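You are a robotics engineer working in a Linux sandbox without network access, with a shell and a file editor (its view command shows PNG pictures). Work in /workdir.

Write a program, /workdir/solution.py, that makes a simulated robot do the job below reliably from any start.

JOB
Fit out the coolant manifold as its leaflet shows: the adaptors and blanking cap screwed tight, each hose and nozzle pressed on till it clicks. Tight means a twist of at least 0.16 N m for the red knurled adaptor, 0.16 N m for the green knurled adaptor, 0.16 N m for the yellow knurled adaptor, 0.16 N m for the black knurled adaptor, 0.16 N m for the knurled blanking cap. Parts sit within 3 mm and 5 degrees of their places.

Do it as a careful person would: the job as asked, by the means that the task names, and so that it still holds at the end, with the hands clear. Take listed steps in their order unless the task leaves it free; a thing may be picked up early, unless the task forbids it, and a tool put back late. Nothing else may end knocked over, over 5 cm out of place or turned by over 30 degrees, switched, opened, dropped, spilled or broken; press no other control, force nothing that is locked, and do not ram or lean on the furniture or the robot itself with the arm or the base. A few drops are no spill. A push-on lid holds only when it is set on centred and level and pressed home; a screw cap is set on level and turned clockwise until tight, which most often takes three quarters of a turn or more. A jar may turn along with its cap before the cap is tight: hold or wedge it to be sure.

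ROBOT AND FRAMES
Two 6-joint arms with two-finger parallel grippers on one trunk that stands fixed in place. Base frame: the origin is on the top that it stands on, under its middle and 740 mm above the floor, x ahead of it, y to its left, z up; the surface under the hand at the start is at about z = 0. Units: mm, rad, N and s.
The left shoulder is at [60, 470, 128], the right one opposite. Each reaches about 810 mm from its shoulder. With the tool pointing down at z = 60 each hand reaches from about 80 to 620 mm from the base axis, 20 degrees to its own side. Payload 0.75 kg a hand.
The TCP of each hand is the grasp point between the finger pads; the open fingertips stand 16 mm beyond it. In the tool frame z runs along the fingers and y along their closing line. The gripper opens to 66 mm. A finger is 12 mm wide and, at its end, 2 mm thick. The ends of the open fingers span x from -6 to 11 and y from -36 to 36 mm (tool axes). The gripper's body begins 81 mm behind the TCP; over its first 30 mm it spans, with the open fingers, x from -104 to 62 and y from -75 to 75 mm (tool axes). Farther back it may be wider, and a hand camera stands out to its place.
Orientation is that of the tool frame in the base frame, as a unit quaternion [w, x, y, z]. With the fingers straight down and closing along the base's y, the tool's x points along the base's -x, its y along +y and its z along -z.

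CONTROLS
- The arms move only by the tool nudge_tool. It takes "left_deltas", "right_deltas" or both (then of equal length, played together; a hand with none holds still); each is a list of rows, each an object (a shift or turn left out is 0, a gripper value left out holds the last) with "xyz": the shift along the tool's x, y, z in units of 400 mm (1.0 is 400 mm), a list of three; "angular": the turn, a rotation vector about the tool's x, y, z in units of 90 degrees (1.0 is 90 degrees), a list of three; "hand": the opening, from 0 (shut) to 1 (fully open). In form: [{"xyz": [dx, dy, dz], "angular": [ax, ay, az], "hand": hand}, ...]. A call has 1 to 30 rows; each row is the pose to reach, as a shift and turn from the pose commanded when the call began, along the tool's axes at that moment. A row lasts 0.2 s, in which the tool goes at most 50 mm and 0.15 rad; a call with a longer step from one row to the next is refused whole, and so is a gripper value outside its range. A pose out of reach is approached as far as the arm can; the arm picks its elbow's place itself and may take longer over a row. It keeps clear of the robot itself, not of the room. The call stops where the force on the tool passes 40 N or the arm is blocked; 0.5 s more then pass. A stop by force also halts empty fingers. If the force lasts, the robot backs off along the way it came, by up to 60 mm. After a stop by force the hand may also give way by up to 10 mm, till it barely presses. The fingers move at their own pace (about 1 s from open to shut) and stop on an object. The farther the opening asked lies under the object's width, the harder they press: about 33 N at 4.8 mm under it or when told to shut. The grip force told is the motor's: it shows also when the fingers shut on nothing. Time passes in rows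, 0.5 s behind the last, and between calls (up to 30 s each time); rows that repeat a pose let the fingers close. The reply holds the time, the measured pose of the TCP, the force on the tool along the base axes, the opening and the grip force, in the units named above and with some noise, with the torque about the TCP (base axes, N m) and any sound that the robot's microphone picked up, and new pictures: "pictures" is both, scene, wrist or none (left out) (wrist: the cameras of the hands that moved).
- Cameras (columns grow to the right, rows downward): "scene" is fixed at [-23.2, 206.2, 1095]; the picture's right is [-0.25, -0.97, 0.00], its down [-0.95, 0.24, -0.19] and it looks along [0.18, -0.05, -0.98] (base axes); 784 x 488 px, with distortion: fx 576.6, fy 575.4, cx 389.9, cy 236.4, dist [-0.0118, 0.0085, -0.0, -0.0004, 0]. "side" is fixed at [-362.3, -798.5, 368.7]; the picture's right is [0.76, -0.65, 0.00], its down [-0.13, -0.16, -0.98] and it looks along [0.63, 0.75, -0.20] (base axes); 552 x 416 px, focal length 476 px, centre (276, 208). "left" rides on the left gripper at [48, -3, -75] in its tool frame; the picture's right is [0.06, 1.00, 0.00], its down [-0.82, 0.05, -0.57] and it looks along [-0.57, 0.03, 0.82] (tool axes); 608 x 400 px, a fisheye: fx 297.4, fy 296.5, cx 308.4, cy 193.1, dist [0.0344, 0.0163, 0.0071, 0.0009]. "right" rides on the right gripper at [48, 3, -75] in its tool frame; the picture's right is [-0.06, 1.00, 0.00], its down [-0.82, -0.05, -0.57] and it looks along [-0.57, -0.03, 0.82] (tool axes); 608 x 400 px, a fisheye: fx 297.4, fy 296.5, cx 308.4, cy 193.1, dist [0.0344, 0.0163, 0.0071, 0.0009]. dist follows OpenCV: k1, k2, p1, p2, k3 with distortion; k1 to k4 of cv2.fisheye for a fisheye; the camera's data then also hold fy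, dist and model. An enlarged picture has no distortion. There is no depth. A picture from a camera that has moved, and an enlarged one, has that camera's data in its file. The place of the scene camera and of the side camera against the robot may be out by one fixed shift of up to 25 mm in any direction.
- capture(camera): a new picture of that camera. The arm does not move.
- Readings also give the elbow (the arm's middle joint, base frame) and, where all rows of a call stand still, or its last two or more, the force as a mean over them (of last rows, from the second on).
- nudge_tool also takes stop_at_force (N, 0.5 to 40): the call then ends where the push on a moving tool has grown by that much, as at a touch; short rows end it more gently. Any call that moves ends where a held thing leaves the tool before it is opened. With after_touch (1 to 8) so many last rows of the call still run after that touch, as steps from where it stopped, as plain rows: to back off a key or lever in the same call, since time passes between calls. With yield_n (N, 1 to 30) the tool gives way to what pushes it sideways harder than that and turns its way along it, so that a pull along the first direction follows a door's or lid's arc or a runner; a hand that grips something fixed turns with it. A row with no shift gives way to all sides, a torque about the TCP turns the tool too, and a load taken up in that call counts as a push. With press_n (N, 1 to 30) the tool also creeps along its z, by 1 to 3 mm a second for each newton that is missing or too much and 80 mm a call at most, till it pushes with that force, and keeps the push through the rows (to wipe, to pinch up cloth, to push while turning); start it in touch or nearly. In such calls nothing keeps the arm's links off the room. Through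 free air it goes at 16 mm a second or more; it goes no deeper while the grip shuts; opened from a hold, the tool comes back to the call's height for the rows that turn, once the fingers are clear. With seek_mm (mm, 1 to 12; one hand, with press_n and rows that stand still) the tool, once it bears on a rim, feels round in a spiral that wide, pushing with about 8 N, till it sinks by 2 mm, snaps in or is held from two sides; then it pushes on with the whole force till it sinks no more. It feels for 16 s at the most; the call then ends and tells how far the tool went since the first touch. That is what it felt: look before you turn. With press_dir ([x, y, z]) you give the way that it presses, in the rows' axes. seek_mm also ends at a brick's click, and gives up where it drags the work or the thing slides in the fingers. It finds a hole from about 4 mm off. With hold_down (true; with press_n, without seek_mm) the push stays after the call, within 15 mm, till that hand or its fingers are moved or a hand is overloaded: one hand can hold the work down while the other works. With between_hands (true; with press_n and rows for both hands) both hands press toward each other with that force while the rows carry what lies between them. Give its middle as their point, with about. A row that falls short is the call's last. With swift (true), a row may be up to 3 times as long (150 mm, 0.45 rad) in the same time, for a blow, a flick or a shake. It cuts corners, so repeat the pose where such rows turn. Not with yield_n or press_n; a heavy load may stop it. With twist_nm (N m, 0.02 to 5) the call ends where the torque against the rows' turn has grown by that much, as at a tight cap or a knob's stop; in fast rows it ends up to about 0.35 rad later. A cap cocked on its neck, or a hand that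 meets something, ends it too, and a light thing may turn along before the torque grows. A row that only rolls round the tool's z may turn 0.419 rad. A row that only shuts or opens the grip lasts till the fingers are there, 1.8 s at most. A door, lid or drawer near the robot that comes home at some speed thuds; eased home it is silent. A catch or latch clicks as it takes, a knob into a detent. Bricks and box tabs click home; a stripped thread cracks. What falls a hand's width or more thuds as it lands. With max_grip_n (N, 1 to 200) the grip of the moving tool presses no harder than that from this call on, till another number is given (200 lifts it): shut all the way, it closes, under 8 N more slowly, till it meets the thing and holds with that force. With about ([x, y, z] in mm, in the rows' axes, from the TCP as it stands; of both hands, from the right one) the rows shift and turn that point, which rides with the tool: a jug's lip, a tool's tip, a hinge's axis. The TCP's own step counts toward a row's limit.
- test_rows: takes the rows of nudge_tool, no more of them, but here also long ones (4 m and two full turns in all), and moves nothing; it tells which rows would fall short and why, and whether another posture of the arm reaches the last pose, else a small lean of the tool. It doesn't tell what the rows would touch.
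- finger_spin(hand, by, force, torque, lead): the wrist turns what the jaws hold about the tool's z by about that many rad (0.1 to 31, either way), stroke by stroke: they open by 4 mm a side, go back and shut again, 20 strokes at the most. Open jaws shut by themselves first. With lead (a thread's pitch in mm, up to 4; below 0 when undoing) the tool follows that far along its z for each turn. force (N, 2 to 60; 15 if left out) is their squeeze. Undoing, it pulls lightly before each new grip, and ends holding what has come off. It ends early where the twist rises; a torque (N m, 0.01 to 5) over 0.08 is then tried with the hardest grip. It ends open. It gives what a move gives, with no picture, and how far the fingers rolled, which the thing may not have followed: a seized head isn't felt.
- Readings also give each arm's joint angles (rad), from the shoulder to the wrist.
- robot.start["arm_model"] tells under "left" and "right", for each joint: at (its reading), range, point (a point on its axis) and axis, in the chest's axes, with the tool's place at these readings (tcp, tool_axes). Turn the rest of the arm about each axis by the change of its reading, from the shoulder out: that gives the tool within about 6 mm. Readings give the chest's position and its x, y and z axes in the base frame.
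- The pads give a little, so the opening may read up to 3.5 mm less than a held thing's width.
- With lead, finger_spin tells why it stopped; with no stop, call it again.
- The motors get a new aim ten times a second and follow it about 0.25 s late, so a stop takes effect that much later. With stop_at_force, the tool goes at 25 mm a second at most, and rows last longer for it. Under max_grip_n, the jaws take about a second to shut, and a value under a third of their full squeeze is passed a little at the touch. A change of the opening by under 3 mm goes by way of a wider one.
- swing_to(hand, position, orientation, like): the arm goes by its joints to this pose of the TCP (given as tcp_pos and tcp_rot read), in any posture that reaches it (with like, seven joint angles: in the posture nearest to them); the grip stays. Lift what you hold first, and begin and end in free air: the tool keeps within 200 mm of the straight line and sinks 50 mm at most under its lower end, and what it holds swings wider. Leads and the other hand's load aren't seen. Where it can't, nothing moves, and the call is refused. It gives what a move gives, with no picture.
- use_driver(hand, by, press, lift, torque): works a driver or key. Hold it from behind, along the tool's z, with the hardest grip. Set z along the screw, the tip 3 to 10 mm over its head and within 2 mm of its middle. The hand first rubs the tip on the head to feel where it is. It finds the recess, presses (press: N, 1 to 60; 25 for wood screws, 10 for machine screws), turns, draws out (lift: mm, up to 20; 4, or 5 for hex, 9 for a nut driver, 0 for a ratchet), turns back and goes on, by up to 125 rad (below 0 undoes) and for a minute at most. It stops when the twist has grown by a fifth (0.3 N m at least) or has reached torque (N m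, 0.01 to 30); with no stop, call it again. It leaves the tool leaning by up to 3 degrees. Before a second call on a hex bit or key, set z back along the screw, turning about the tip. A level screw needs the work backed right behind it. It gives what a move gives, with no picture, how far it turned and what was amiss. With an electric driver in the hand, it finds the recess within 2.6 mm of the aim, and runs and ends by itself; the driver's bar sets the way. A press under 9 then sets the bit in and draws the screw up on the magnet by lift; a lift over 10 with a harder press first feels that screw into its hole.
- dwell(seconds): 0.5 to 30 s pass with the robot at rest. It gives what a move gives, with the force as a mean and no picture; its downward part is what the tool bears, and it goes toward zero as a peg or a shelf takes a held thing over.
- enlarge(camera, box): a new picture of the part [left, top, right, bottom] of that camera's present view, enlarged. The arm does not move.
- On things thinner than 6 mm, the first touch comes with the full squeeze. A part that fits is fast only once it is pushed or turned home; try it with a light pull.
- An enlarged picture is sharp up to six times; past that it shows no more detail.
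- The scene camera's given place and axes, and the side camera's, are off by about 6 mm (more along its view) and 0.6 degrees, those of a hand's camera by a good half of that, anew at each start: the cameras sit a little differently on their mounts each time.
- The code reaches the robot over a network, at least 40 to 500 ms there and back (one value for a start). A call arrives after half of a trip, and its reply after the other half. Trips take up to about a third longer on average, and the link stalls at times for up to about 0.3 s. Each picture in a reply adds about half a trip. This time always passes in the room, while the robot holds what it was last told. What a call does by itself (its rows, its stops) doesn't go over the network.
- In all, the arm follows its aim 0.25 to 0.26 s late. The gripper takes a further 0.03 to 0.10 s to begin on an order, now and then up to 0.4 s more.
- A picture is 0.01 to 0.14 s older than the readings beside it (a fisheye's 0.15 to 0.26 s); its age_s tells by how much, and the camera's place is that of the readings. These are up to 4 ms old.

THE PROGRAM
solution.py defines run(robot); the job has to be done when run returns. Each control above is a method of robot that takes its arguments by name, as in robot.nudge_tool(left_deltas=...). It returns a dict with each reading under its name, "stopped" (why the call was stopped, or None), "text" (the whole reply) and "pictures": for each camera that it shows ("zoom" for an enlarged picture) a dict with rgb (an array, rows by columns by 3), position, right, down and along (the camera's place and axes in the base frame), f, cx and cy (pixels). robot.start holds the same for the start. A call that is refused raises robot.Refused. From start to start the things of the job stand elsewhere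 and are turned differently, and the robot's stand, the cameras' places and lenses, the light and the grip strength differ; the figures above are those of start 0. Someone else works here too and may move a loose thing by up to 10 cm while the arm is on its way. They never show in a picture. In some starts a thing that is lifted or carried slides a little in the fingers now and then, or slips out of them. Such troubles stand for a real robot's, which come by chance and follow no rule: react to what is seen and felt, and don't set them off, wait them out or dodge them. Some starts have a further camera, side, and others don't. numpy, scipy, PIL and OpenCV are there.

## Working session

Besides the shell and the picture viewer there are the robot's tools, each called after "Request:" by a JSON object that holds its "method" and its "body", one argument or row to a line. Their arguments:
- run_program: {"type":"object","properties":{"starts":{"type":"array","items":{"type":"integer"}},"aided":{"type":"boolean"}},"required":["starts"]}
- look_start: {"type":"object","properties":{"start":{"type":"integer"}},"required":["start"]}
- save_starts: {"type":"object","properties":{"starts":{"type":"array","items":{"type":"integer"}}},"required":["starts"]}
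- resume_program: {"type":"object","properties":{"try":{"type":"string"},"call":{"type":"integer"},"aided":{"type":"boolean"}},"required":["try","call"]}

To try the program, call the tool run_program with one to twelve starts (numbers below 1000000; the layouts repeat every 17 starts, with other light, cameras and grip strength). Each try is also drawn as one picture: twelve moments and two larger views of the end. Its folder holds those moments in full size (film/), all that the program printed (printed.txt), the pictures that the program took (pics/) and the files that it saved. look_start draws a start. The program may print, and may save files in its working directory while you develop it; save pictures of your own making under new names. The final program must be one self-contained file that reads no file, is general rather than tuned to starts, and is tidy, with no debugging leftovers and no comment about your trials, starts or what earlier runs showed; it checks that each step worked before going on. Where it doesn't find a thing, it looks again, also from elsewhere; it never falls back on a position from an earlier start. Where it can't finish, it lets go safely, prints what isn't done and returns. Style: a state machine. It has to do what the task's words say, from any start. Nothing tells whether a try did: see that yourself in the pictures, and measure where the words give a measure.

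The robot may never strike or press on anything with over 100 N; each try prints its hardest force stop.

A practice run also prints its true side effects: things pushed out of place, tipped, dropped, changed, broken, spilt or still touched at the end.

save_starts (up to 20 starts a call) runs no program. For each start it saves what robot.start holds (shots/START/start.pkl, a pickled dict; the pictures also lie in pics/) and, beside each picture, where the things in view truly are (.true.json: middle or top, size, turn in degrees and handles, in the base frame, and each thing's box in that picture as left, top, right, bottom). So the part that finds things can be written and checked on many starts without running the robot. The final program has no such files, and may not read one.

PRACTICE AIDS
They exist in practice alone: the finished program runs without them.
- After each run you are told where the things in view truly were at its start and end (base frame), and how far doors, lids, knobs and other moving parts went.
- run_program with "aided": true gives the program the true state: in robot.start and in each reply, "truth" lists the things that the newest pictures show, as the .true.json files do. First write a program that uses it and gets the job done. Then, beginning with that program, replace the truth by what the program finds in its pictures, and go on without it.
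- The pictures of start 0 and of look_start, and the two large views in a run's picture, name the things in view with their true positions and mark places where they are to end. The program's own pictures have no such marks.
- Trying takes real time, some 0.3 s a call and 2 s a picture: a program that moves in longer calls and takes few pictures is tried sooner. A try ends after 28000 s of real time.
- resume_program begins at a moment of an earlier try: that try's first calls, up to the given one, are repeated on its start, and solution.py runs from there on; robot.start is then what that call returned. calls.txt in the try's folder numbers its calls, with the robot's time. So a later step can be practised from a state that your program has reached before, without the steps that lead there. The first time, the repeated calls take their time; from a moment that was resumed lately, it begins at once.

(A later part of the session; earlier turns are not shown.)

Request:
{"method": "run_program", "body": {
  "starts": [126,127,128,129,130,131,132,133,134,135]
}}

```text
start 126: the program ran to its end; ended at 1244 s after 865 calls; force stops 0; side effects: none; picture: runs/044_start126/film.png
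truly, at the start (base frame, mm): red knurled adaptor middle [428.0, -50.0, 16.0], turned -91.0 degrees; longest hose middle [425.0, -196.0, 60.0], turned -93.0 degrees; cone nozzle middle [409.0, 17.0, 18.0], turned 8.0 degrees; green knurled adaptor middle [239.0, 324.0, 16.0], turned 122.0 degrees; medium hose middle [434.0, 87.0, 30.0], turned -74.0 degrees; needle nozzle middle [424.0, -98.0, 25.0], turned 14.0 degrees; yellow knurled adaptor middle [296.0, 172.0, 16.0], turned -85.0 degrees; short hose middle [117.0, -248.0, 22.0], turned -117.0 degrees; flare nozzle middle [452.0, -298.0, 18.0], turned -134.0 degrees; black knurled adaptor middle [401.0, 299.0, 28.0], turned 45.0 degrees; long hose middle [367.0, -101.0, 39.0], turned -54.0 degrees; stub nozzle middle [122.0, -60.0, 12.0], turned 36.0 degrees; knurled blanking cap middle [377.0, 359.0, 9.0], turned 31.0 degrees; wheel arbor middle [405.0, -385.0, 104.0], turned -90.0 degrees; knurled nut middle [405.0, -465.0, 20.0], turned -90.0 degrees; brass bush middle [325.0, -465.0, 26.0], turned -90.0 degrees
truly, at the end (base frame, mm): red knurled adaptor middle [285.0, 128.0, 58.0], turned 95.0 degrees; longest hose middle [285.0, 128.0, 113.0], turned -58.0 degrees; cone nozzle middle [285.0, 128.0, 171.0], turned 125.0 degrees; green knurled adaptor middle [285.0, 74.0, 58.0], turned 151.0 degrees; medium hose middle [285.0, 74.0, 95.0], turned -88.0 degrees; needle nozzle middle [285.0, 74.0, 143.0], turned 29.0 degrees; yellow knurled adaptor middle [285.0, -34.0, 58.0], turned 136.0 degrees; short hose middle [285.0, -34.0, 87.0], turned -137.0 degrees; flare nozzle middle [285.0, -34.0, 118.0], turned -178.0 degrees; black knurled adaptor middle [285.0, -88.0, 58.0], turned 91.0 degrees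; long hose middle [285.0, -88.0, 104.0], turned -37.0 degrees; stub nozzle middle [285.0, -88.0, 147.0], turned 14.0 degrees; knurled blanking cap middle [285.0, 20.0, 51.0], turned -11.0 degrees; wheel arbor middle [405.0, -385.0, 104.0], turned -90.0 degrees; brass bush middle [325.0, -465.0, 26.0], turned -90.0 degrees; blue spacer middle [240.0, -465.0, 20.0], turned -90.0 degrees

start 127: the program ran to its end; ended at 1483 s after 895 calls; force stops 0; side effects: none; picture: runs/044_start127/film.png
truly, at the start (base frame, mm): red knurled adaptor middle [460.0, 287.0, 28.0], turned -162.0 degrees; longest hose middle [336.0, -186.0, 60.0], turned -83.0 degrees; cone nozzle middle [244.0, -106.0, 18.0], turned -117.0 degrees; green knurled adaptor middle [240.0, 66.0, 16.0], turned -35.0 degrees; medium hose middle [181.0, -307.0, 30.0], turned 31.0 degrees; needle nozzle middle [373.0, -23.0, 25.0], turned -102.0 degrees; yellow knurled adaptor middle [162.0, 45.0, 16.0], turned -35.0 degrees; short hose middle [492.0, -33.0, 22.0], turned -139.0 degrees; flare nozzle middle [451.0, 118.0, 18.0], turned -173.0 degrees; black knurled adaptor middle [234.0, 369.0, 16.0], turned 68.0 degrees; long hose middle [374.0, -131.0, 39.0], turned 2.0 degrees; stub nozzle middle [480.0, -291.0, 12.0], turned 162.0 degrees; knurled blanking cap middle [379.0, 142.0, 12.0], turned 43.0 degrees; wheel arbor middle [455.0, -385.0, 104.0], turned -90.0 degrees; brass bush middle [375.0, -465.0, 26.0], turned -90.0 degrees; knurled nut middle [455.0, -465.0, 20.0], turned -90.0 degrees
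truly, at the end (base frame, mm): red knurled adaptor middle [335.0, 128.0, 58.0], turned 170.0 degrees; longest hose middle [335.0, 128.0, 113.0], turned -70.0 degrees; cone nozzle middle [335.0, 128.0, 171.0], turned 34.0 degrees; green knurled adaptor middle [335.0, 74.0, 58.0], turned -32.0 degrees; medium hose middle [335.0, 74.0, 95.0], turned 155.0 degrees; needle nozzle middle [335.0, 74.0, 143.0], turned -133.0 degrees; yellow knurled adaptor middle [335.0, -34.0, 58.0], turned -45.0 degrees; short hose middle [335.0, -34.0, 87.0], turned -123.0 degrees; flare nozzle middle [335.0, -34.0, 118.0], turned 170.0 degrees; black knurled adaptor middle [335.0, -88.0, 58.0], turned -173.0 degrees; long hose middle [335.0, -88.0, 104.0], turned -30.0 degrees; stub nozzle middle [335.0, -88.0, 147.0], turned -172.0 degrees; knurled blanking cap middle [335.0, 20.0, 51.0], turned -30.0 degrees; blue spacer middle [290.0, -465.0, 20.0], turned -90.0 degrees; red spacer middle [290.0, -385.0, 21.0], turned -90.0 degrees; brass bush middle [375.0, -465.0, 26.0], turned -90.0 degrees

start 128: the program ran to its end; ended at 1710 s after 1052 calls; force stops 0; side effects: none; picture: runs/044_start128/film.png
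truly, at the start (base frame, mm): red knurled adaptor middle [334.0, 281.0, 28.0], turned 96.0 degrees; longest hose middle [369.0, -143.0, 60.0], turned -90.0 degrees; cone nozzle middle [247.0, -164.0, 30.0], turned -32.0 degrees; green knurled adaptor middle [442.0, 194.0, 16.0], turned 5.0 degrees; medium hose middle [431.0, -187.0, 10.0], turned 92.0 degrees; needle nozzle middle [370.0, 84.0, 25.0], turned -39.0 degrees; yellow knurled adaptor middle [129.0, 239.0, 16.0], turned 63.0 degrees; short hose middle [292.0, -261.0, 22.0], turned -141.0 degrees; flare nozzle middle [143.0, -156.0, 18.0], turned 153.0 degrees; black knurled adaptor middle [348.0, 4.0, 16.0], turned -67.0 degrees; long hose middle [231.0, -70.0, 39.0], turned -118.0 degrees; stub nozzle middle [98.0, -214.0, 11.0], turned 69.0 degrees; knurled blanking cap middle [226.0, 51.0, 9.0], turned -108.0 degrees; wheel arbor middle [405.0, -335.0, 104.0], turned -90.0 degrees; knurled nut middle [405.0, -415.0, 20.0], turned -90.0 degrees; brass bush middle [325.0, -415.0, 26.0], turned -90.0 degrees
truly, at the end (base frame, mm): red knurled adaptor middle [285.0, 178.0, 58.0], turned 89.0 degrees; longest hose middle [285.0, 178.0, 113.0], turned -77.0 degrees; cone nozzle middle [285.0, 178.0, 171.0], turned 155.0 degrees; green knurled adaptor middle [285.0, 124.0, 58.0], turned -12.0 degrees; medium hose middle [285.0, 124.0, 95.0], turned -75.0 degrees; needle nozzle middle [285.0, 124.0, 143.0], turned -68.0 degrees; yellow knurled adaptor middle [285.0, 16.0, 58.0], turned 80.0 degrees; short hose middle [285.0, 16.0, 87.0], turned -161.0 degrees; flare nozzle middle [285.0, 16.0, 118.0], turned 84.0 degrees; black knurled adaptor middle [285.0, -38.0, 58.0], turned -26.0 degrees;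 long hose middle [285.0, -38.0, 104.0], turned -92.0 degrees; stub nozzle middle [285.0, -38.0, 147.0], turned -114.0 degrees; knurled blanking cap middle [285.0, 70.0, 51.0], turned -153.0 degrees; brass bush middle [325.0, -415.0, 26.0], turned -90.0 degrees; blue spacer middle [240.0, -415.0, 20.0], turned -90.0 degrees; wheel arbor middle [405.0, -335.0, 104.0], turned -90.0 degrees
approach, green adaptor: the green adaptor isn't where it was

start 129: the program ran to its end; ended at 1345 s after 990 calls; force stops 0; side effects: none; picture: runs/044_start129/film.png
truly, at the start (base frame, mm): red knurled adaptor middle [514.0, 276.0, 16.0], turned 116.0 degrees; longest hose middle [440.0, -175.0, 60.0], turned -90.0 degrees; cone nozzle middle [530.0, -233.0, 9.0], turned 101.0 degrees; green knurled adaptor middle [184.0, 251.0, 16.0], turned 90.0 degrees; medium hose middle [423.0, 68.0, 30.0], turned -148.0 degrees; needle nozzle middle [442.0, -46.0, 25.0], turned 53.0 degrees; yellow knurled adaptor middle [216.0, 245.0, 13.0], turned 91.0 degrees; short hose middle [191.0, 70.0, 22.0], turned 111.0 degrees; flare nozzle middle [458.0, -300.0, 18.0], turned 99.0 degrees; black knurled adaptor middle [459.0, 166.0, 16.0], turned 88.0 degrees; long hose middle [287.0, -296.0, 39.0], turned 62.0 degrees; stub nozzle middle [210.0, -224.0, 12.0], turned -34.0 degrees; knurled blanking cap middle [192.0, -7.0, 9.0], turned 110.0 degrees; wheel arbor middle [455.0, -385.0, 104.0], turned -90.0 degrees; brass bush middle [375.0, -465.0, 26.0], turned -90.0 degrees; knurled nut middle [455.0, -465.0, 20.0], turned -90.0 degrees
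truly, at the end (base frame, mm): red knurled adaptor middle [335.0, 128.0, 58.0], turned 48.0 degrees; longest hose middle [335.0, 128.0, 113.0], turned -50.0 degrees; cone nozzle middle [335.0, 128.0, 171.0], turned -45.0 degrees; green knurled adaptor middle [335.0, 74.0, 58.0], turned 73.0 degrees; medium hose middle [335.0, 74.0, 95.0], turned -159.0 degrees; needle nozzle middle [335.0, 74.0, 143.0], turned 27.0 degrees; yellow knurled adaptor middle [335.0, -34.0, 58.0], turned -101.0 degrees; short hose middle [335.0, -34.0, 87.0], turned 95.0 degrees; flare nozzle middle [335.0, -34.0, 118.0], turned -172.0 degrees; black knurled adaptor middle [335.0, -88.0, 58.0], turned 69.0 degrees; long hose middle [335.0, -88.0, 104.0], turned 72.0 degrees; stub nozzle middle [335.0, -88.0, 147.0], turned 23.0 degrees; knurled blanking cap middle [335.0, 20.0, 51.0], turned 120.0 degrees; blue spacer middle [290.0, -465.0, 20.0], turned -90.0 degrees; red spacer middle [290.0, -385.0, 21.0], turned -90.0 degrees; brass bush middle [375.0, -465.0, 26.0], turned -90.0 degrees

start 130: the program ran to its end; ended at 1489 s after 933 calls; force stops 0; side effects: none; picture: runs/044_start130/film.png
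truly, at the start (base frame, mm): red knurled adaptor middle [386.0, 118.0, 16.0], turned -56.0 degrees; longest hose middle [397.0, -108.0, 60.0], turned -84.0 degrees; cone nozzle middle [370.0, -29.0, 18.0], turned -66.0 degrees; green knurled adaptor middle [123.0, 202.0, 16.0], turned 27.0 degrees; medium hose middle [173.0, -29.0, 30.0], turned -77.0 degrees; needle nozzle middle [172.0, 49.0, 25.0], turned -5.0 degrees; yellow knurled adaptor middle [131.0, 321.0, 16.0], turned 113.0 degrees; short hose middle [434.0, 110.0, 22.0], turned -77.0 degrees; flare nozzle middle [208.0, 246.0, 18.0], turned -26.0 degrees; black knurled adaptor middle [319.0, 190.0, 16.0], turned -108.0 degrees; long hose middle [430.0, 40.0, 39.0], turned 161.0 degrees; stub nozzle middle [333.0, 89.0, 12.0], turned -176.0 degrees; knurled blanking cap middle [386.0, 22.0, 9.0], turned -173.0 degrees; knurled nut middle [405.0, -365.0, 20.0], turned -90.0 degrees; wheel pack leaflet middle [579.0, -510.0, 133.0], turned -90.0 degrees; brass bush middle [325.0, -365.0, 26.0], turned -90.0 degrees
truly, at the end (base frame, mm): red knurled adaptor middle [285.0, 228.0, 58.0], turned -54.0 degrees; longest hose middle [285.0, 228.0, 113.0], turned -69.0 degrees; cone nozzle middle [285.0, 228.0, 171.0], turned -51.0 degrees; green knurled adaptor middle [285.0, 174.0, 58.0], turned 66.0 degrees; medium hose middle [285.0, 174.0, 95.0], turned -45.0 degrees; needle nozzle middle [285.0, 174.0, 143.0], turned 13.0 degrees; yellow knurled adaptor middle [285.0, 66.0, 58.0], turned 112.0 degrees; short hose middle [285.0, 66.0, 87.0], turned -48.0 degrees; flare nozzle middle [285.0, 66.0, 118.0], turned -14.0 degrees; black knurled adaptor middle [285.0, 12.0, 58.0], turned 113.0 degrees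; long hose middle [285.0, 12.0, 104.0], turned 31.0 degrees; stub nozzle middle [285.0, 12.0, 147.0], turned -150.0 degrees; knurled blanking cap middle [285.0, 120.0, 51.0], turned 113.0 degrees; brass bush middle [325.0, -365.0, 26.0], turned -90.0 degrees; blue spacer middle [240.0, -365.0, 20.0], turned -90.0 degrees; fittings board middle [300.0, 345.0, 9.0], turned -90.0 degrees
approach, green adaptor: the flare nozzle isn't where it was

start 131: the program ran to its end; ended at 1447 s after 1016 calls; force stops 0; side effects: none; picture: runs/044_start131/film.png
truly, at the start (base frame, mm): red knurled adaptor middle [389.0, 143.0, 13.0], turned -163.0 degrees; longest hose middle [440.0, -175.0, 60.0], turned -90.0 degrees; cone nozzle middle [208.0, -149.0, 18.0], turned -143.0 degrees; green knurled adaptor middle [444.0, 226.0, 28.0], turned 89.0 degrees; medium hose middle [413.0, -282.0, 30.0], turned 125.0 degrees; needle nozzle middle [181.0, -51.0, 25.0], turned 46.0 degrees; yellow knurled adaptor middle [206.0, 68.0, 16.0], turned -136.0 degrees; short hose middle [203.0, -218.0, 10.0], turned -78.0 degrees; flare nozzle middle [499.0, -221.0, 18.0], turned 65.0 degrees; black knurled adaptor middle [173.0, 316.0, 16.0], turned -178.0 degrees; long hose middle [222.0, -56.0, 39.0], turned 15.0 degrees; stub nozzle middle [178.0, -206.0, 12.0], turned 131.0 degrees; knurled blanking cap middle [367.0, 345.0, 9.0], turned -99.0 degrees; wheel arbor middle [455.0, -385.0, 104.0], turned -90.0 degrees; brass bush middle [375.0, -465.0, 26.0], turned -90.0 degrees; knurled nut middle [455.0, -465.0, 20.0], turned -90.0 degrees
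truly, at the end (base frame, mm): red knurled adaptor middle [335.0, 128.0, 58.0], turned 23.0 degrees; longest hose middle [335.0, 128.0, 113.0], turned -74.0 degrees; cone nozzle middle [335.0, 128.0, 171.0], turned -42.0 degrees; green knurled adaptor middle [335.0, 74.0, 58.0], turned 35.0 degrees; medium hose middle [335.0, 74.0, 95.0], turned -106.0 degrees; needle nozzle middle [335.0, 74.0, 143.0], turned 65.0 degrees; yellow knurled adaptor middle [335.0, -34.0, 58.0], turned -149.0 degrees; short hose middle [335.0, -34.0, 87.0], turned -106.0 degrees; flare nozzle middle [335.0, -34.0, 118.0], turned 149.0 degrees; black knurled adaptor middle [335.0, -88.0, 58.0], turned -27.0 degrees; long hose middle [335.0, -88.0, 104.0], turned 38.0 degrees; stub nozzle middle [335.0, -88.0, 147.0], turned 127.0 degrees; knurled blanking cap middle [335.0, 20.0, 51.0], turned -134.0 degrees; blue spacer middle [290.0, -465.0, 20.0], turned -90.0 degrees; red spacer middle [290.0, -385.0, 21.0], turned -90.0 degrees; brass bush middle [375.0, -465.0, 26.0], turned -90.0 degrees

start 132: the program ran to its end; ended at 2114 s after 1118 calls; force stops 0; side effects: none; picture: runs/044_start132/film.png
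truly, at the start (base frame, mm): red knurled adaptor middle [222.0, -34.0, 16.0], turned -57.0 degrees; longest hose middle [444.0, -208.0, 60.0], turned -98.0 degrees; cone nozzle middle [433.0, -41.0, 18.0], turned 13.0 degrees; green knurled adaptor middle [495.0, 54.0, 16.0], turned 56.0 degrees; medium hose middle [278.0, -207.0, 42.0], turned 68.0 degrees; needle nozzle middle [537.0, -219.0, 8.0], turned 131.0 degrees; yellow knurled adaptor middle [164.0, 65.0, 16.0], turned 154.0 degrees; short hose middle [474.0, -3.0, 22.0], turned -160.0 degrees; flare nozzle middle [269.0, -113.0, 18.0], turned -152.0 degrees; black knurled adaptor middle [325.0, 309.0, 20.0], turned 57.0 degrees; long hose middle [213.0, 20.0, 39.0], turned -158.0 degrees; stub nozzle middle [166.0, -175.0, 12.0], turned 102.0 degrees; knurled blanking cap middle [416.0, 2.0, 9.0], turned 59.0 degrees; fittings board middle [363.0, 229.0, 9.0], turned -96.0 degrees; hose board middle [351.0, -226.0, 10.0], turned -98.0 degrees; coolant header leaflet middle [629.0, 20.0, 133.0], turned -90.0 degrees
truly, at the end (base frame, mm): red knurled adaptor middle [335.0, 128.0, 58.0], turned 180.0 degrees; longest hose middle [335.0, 128.0, 113.0], turned -38.0 degrees; cone nozzle middle [335.0, 128.0, 171.0], turned 161.0 degrees; green knurled adaptor middle [335.0, 74.0, 58.0], turned 28.0 degrees; medium hose middle [335.0, 74.0, 95.0], turned 73.0 degrees; needle nozzle middle [335.0, 74.0, 143.0], turned 145.0 degrees; yellow knurled adaptor middle [335.0, -34.0, 58.0], turned 128.0 degrees; short hose middle [335.0, -34.0, 87.0], turned -154.0 degrees; flare nozzle middle [335.0, -34.0, 118.0], turned -143.0 degrees; black knurled adaptor middle [335.0, -88.0, 58.0], turned -98.0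 degrees; long hose middle [335.0, -88.0, 104.0], turned 173.0 degrees; stub nozzle middle [335.0, -88.0, 147.0], turned 86.0 degrees; knurled blanking cap middle [335.0, 20.0, 51.0], turned 10.0 degrees; blue spacer middle [290.0, -465.0, 20.0], turned -90.0 degrees; red spacer middle [290.0, -385.0, 21.0], turned -90.0 degrees; brass bush middle [375.0, -465.0, 26.0], turned -90.0 degrees
screw, black adaptor: stopped in row 4 (right hand): the held thing left the tool; the commanded pose is now the measured one
carry, needle nozzle: stopped in row 1 (right hand): the held thing left the tool; the commanded pose is now the measured one

start 133: the program ran to its end; ended at 1418 s after 972 calls; force stops 0; side effects: none; picture: runs/044_start133/film.png
truly, at the start (base frame, mm): red knurled adaptor middle [497.0, 15.0, 16.0], turned 81.0 degrees; longest hose middle [440.0, -125.0, 60.0], turned -90.0 degrees; cone nozzle middle [489.0, -141.0, 18.0], turned -53.0 degrees; green knurled adaptor middle [438.0, 382.0, 16.0], turned -109.0 degrees; medium hose middle [244.0, -44.0, 30.0], turned -126.0 degrees; needle nozzle middle [214.0, -270.0, 25.0], turned 128.0 degrees; yellow knurled adaptor middle [369.0, 142.0, 16.0], turned -64.0 degrees; short hose middle [347.0, -236.0, 22.0], turned 40.0 degrees; flare nozzle middle [294.0, 184.0, 18.0], turned 85.0 degrees; black knurled adaptor middle [430.0, 95.0, 16.0], turned 180.0 degrees; long hose middle [502.0, -71.0, 39.0], turned -84.0 degrees; stub nozzle middle [361.0, -85.0, 12.0], turned 118.0 degrees; knurled blanking cap middle [272.0, 116.0, 9.0], turned -176.0 degrees; fittings board middle [350.0, 295.0, 9.0], turned -90.0 degrees; hose board middle [350.0, -155.0, 10.0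], turned -90.0 degrees; coolant header leaflet middle [631.0, 55.0, 133.0], turned -90.0 degrees
truly, at the end (base frame, mm): red knurled adaptor middle [335.0, 178.0, 58.0], turned 73.0 degrees; longest hose middle [335.0, 178.0, 113.0], turned -33.0 degrees; cone nozzle middle [335.0, 178.0, 171.0], turned -162.0 degrees; green knurled adaptor middle [335.0, 124.0, 58.0], turned -84.0 degrees; medium hose middle [335.0, 124.0, 95.0], turned -92.0 degrees; needle nozzle middle [335.0, 124.0, 143.0], turned -114.0 degrees; yellow knurled adaptor middle [335.0, 16.0, 58.0], turned -41.0 degrees; short hose middle [335.0, 16.0, 87.0], turned -77.0 degrees; flare nozzle middle [335.0, 16.0, 118.0], turned -57.0 degrees; black knurled adaptor middle [335.0, -38.0, 58.0], turned -119.0 degrees; long hose middle [335.0, -38.0, 104.0], turned -35.0 degrees; stub nozzle middle [335.0, -38.0, 147.0], turned 71.0 degrees; knurled blanking cap middle [335.0, 70.0, 51.0], turned 144.0 degrees; blue spacer middle [290.0, -415.0, 20.0], turned -90.0 degrees; brass bush middle [375.0, -415.0, 26.0], turned -90.0 degrees; red spacer middle [290.0, -335.0, 21.0], turned -90.0 degrees

start 134: the program ran to its end; ended at 1356 s after 845 calls; force stops 0; side effects: none; picture: runs/044_start134/film.png
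truly, at the start (base frame, mm): red knurled adaptor middle [181.0, 39.0, 16.0], turned -54.0 degrees; longest hose middle [440.0, -75.0, 60.0], turned -90.0 degrees; cone nozzle middle [256.0, 213.0, 18.0], turned -174.0 degrees; green knurled adaptor middle [461.0, 185.0, 16.0], turned 154.0 degrees; medium hose middle [162.0, -62.0, 30.0], turned -9.0 degrees; needle nozzle middle [227.0, 0.0, 25.0], turned 166.0 degrees; yellow knurled adaptor middle [162.0, 193.0, 16.0], turned -155.0 degrees; short hose middle [307.0, -159.0, 34.0], turned -121.0 degrees; flare nozzle middle [206.0, 121.0, 18.0], turned 104.0 degrees; black knurled adaptor middle [296.0, 250.0, 16.0], turned -168.0 degrees; long hose middle [255.0, -184.0, 39.0], turned 170.0 degrees; stub nozzle middle [241.0, -107.0, 24.0], turned 47.0 degrees; knurled blanking cap middle [401.0, 219.0, 9.0], turned -59.0 degrees; brass bush middle [375.0, -365.0, 26.0], turned -90.0 degrees; knurled nut middle [455.0, -365.0, 20.0], turned -90.0 degrees; wheel arbor middle [455.0, -285.0, 104.0], turned -90.0 degrees
truly, at the end (base frame, mm): red knurled adaptor middle [335.0, 228.0, 58.0], turned -21.0 degrees; longest hose middle [335.0, 228.0, 113.0], turned -89.0 degrees; cone nozzle middle [335.0, 228.0, 171.0], turned -8.0 degrees; green knurled adaptor middle [335.0, 174.0, 58.0], turned 145.0 degrees; medium hose middle [335.0, 174.0, 95.0], turned 31.0 degrees; needle nozzle middle [335.0, 174.0, 143.0], turned -164.0 degrees; yellow knurled adaptor middle [335.0, 66.0, 58.0], turned -148.0 degrees; short hose middle [335.0, 66.0, 87.0], turned 30.0 degrees; flare nozzle middle [335.0, 66.0, 118.0], turned 102.0 degrees; black knurled adaptor middle [335.0, 12.0, 58.0], turned 157.0 degrees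; long hose middle [335.0, 12.0, 104.0], turned 161.0 degrees; stub nozzle middle [335.0, 12.0, 147.0], turned -168.0 degrees; knurled blanking cap middle [335.0, 120.0, 51.0], turned 49.0 degrees; blue spacer middle [290.0, -365.0, 20.0], turned -90.0 degrees; brass bush middle [375.0, -365.0, 26.0], turned -90.0 degrees; fittings board middle [350.0, 345.0, 9.0], turned -90.0 degrees

start 135: the program ran to its end; ended at 1715 s after 934 calls; force stops 0; side effects: none; picture: runs/044_start135/film.png
truly, at the start (base frame, mm): red knurled adaptor middle [262.0, -75.0, 16.0], turned -81.0 degrees; longest hose middle [399.0, -177.0, 60.0], turned -82.0 degrees; cone nozzle middle [472.0, -296.0, 18.0], turned 31.0 degrees; green knurled adaptor middle [230.0, 92.0, 16.0], turned -109.0 degrees; medium hose middle [385.0, -225.0, 42.0], turned -68.0 degrees; needle nozzle middle [189.0, -61.0, 25.0], turned -19.0 degrees; yellow knurled adaptor middle [298.0, 54.0, 16.0], turned -24.0 degrees; short hose middle [183.0, 76.0, 22.0], turned -26.0 degrees; flare nozzle middle [402.0, 143.0, 18.0], turned 151.0 degrees; black knurled adaptor middle [198.0, 188.0, 16.0], turned 99.0 degrees; long hose middle [412.0, -115.0, 39.0], turned -84.0 degrees; stub nozzle middle [505.0, -104.0, 12.0], turned 8.0 degrees; knurled blanking cap middle [412.0, -43.0, 9.0], turned 50.0 degrees; fittings board middle [350.0, 245.0, 9.0], turned -90.0 degrees; hose board middle [314.0, -219.0, 10.0], turned -82.0 degrees; coolant header leaflet middle [629.0, 20.0, 133.0], turned -90.0 degrees
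truly, at the end (base frame, mm): red knurled adaptor middle [335.0, 128.0, 58.0], turned -64.0 degrees; longest hose middle [335.0, 128.0, 113.0], turned -58.0 degrees; cone nozzle middle [335.0, 128.0, 171.0], turned -174.0 degrees; green knurled adaptor middle [335.0, 74.0, 58.0], turned -72.0 degrees; medium hose middle [335.0, 74.0, 95.0], turned -43.0 degrees; needle nozzle middle [335.0, 74.0, 143.0], turned 10.0 degrees; yellow knurled adaptor middle [335.0, -34.0, 58.0], turned -80.0 degrees; short hose middle [335.0, -34.0, 87.0], turned -45.0 degrees; flare nozzle middle [335.0, -34.0, 118.0], turned -148.0 degrees; black knurled adaptor middle [335.0, -88.0, 58.0], turned -127.0 degrees; long hose middle [335.0, -88.0, 104.0], turned 32.0 degrees; stub nozzle middle [335.0, -88.0, 147.0], turned -96.0 degrees; knurled blanking cap middle [335.0, 20.0, 51.0], turned 53.0 degrees; blue spacer middle [290.0, -465.0, 20.0], turned -90.0 degrees; red spacer middle [290.0, -385.0, 21.0], turned -90.0 degrees; brass bush middle [375.0, -465.0, 26.0], turned -90.0 degrees
approach, green adaptor: the green adaptor isn't where it was
```

```bash
cd /workdir; ls runs/044_start132 runs/044_start132/film; cat runs/044_start*/printed.txt; ls runs/044_start132/pics | wc -l; head -3 runs/044_start132/calls.txt; grep -vE "nudge_tool$|capture$|enlarge$" runs/044_start132/calls.txt | head
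```

```text
runs/044_start132:
calls.txt
film
film.png
pics
printed.txt
solution.py

runs/044_start132/film:
00_0s.png
01_56s.png
02_93s.png
03_233s.png
04_372s.png
05_512s.png
06_788s.png
07_1009s.png
08_1250s.png
09_1536s.png
10_1778s.png
11_2114s.png
approach, green adaptor: the green adaptor isn't where it was
approach, green adaptor: the flare nozzle isn't where it was
screw, black adaptor: stopped in row 4 (right hand): the held thing left the tool; the commanded pose is now the measured one
carry, needle nozzle: stopped in row 1 (right hand): the held thing left the tool; the commanded pose is now the measured one
approach, green adaptor: the green adaptor isn't where it was
366
1 3.2 s nudge_tool
2 8.1 s nudge_tool
3 8.5 s capture
```

View /workdir/runs/044_start132/film.png

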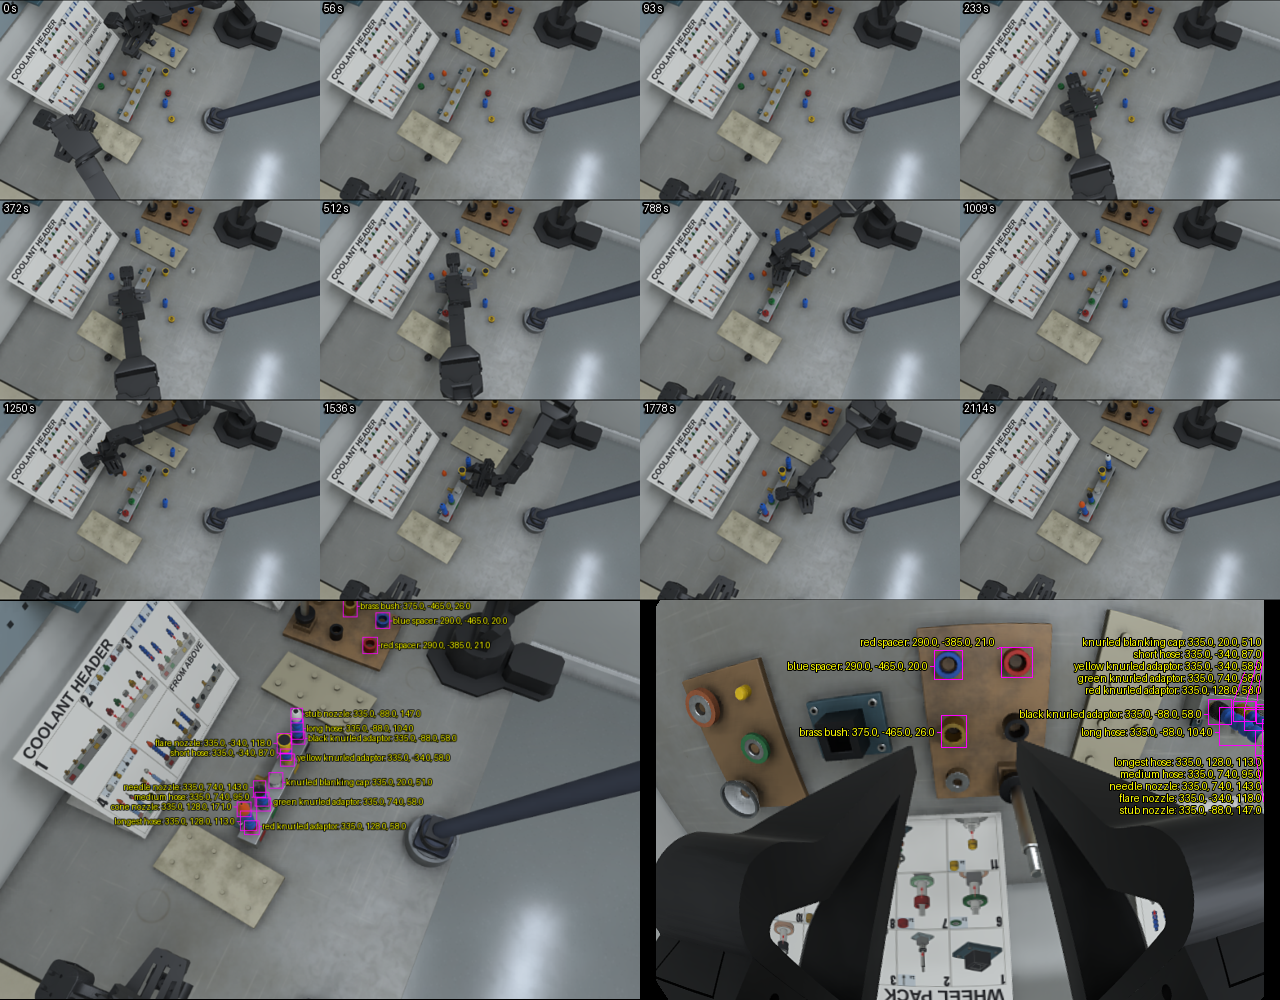

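```bash
cd /workdir; python3 - <<'P'
import cv2,glob,numpy as np
ims=[]
for s in (126,127,128,129,130,131,133,134,135):
    f=sorted(glob.glob(f'runs/044_start{s}/film/*.png'))[-1]; im=cv2.imread(f); im=cv2.resize(im,(600,374),interpolation=cv2.INTER_AREA)
    cv2.putText(im,str(s),(8,28),0,0.9,(0,255,255),2); ims.append(im)
cv2.imwrite('v/ends044.png',np.vstack([np.hstack(ims[k:k+3]) for k in (0,3,6)]))
P
```

```text
(no output)
```

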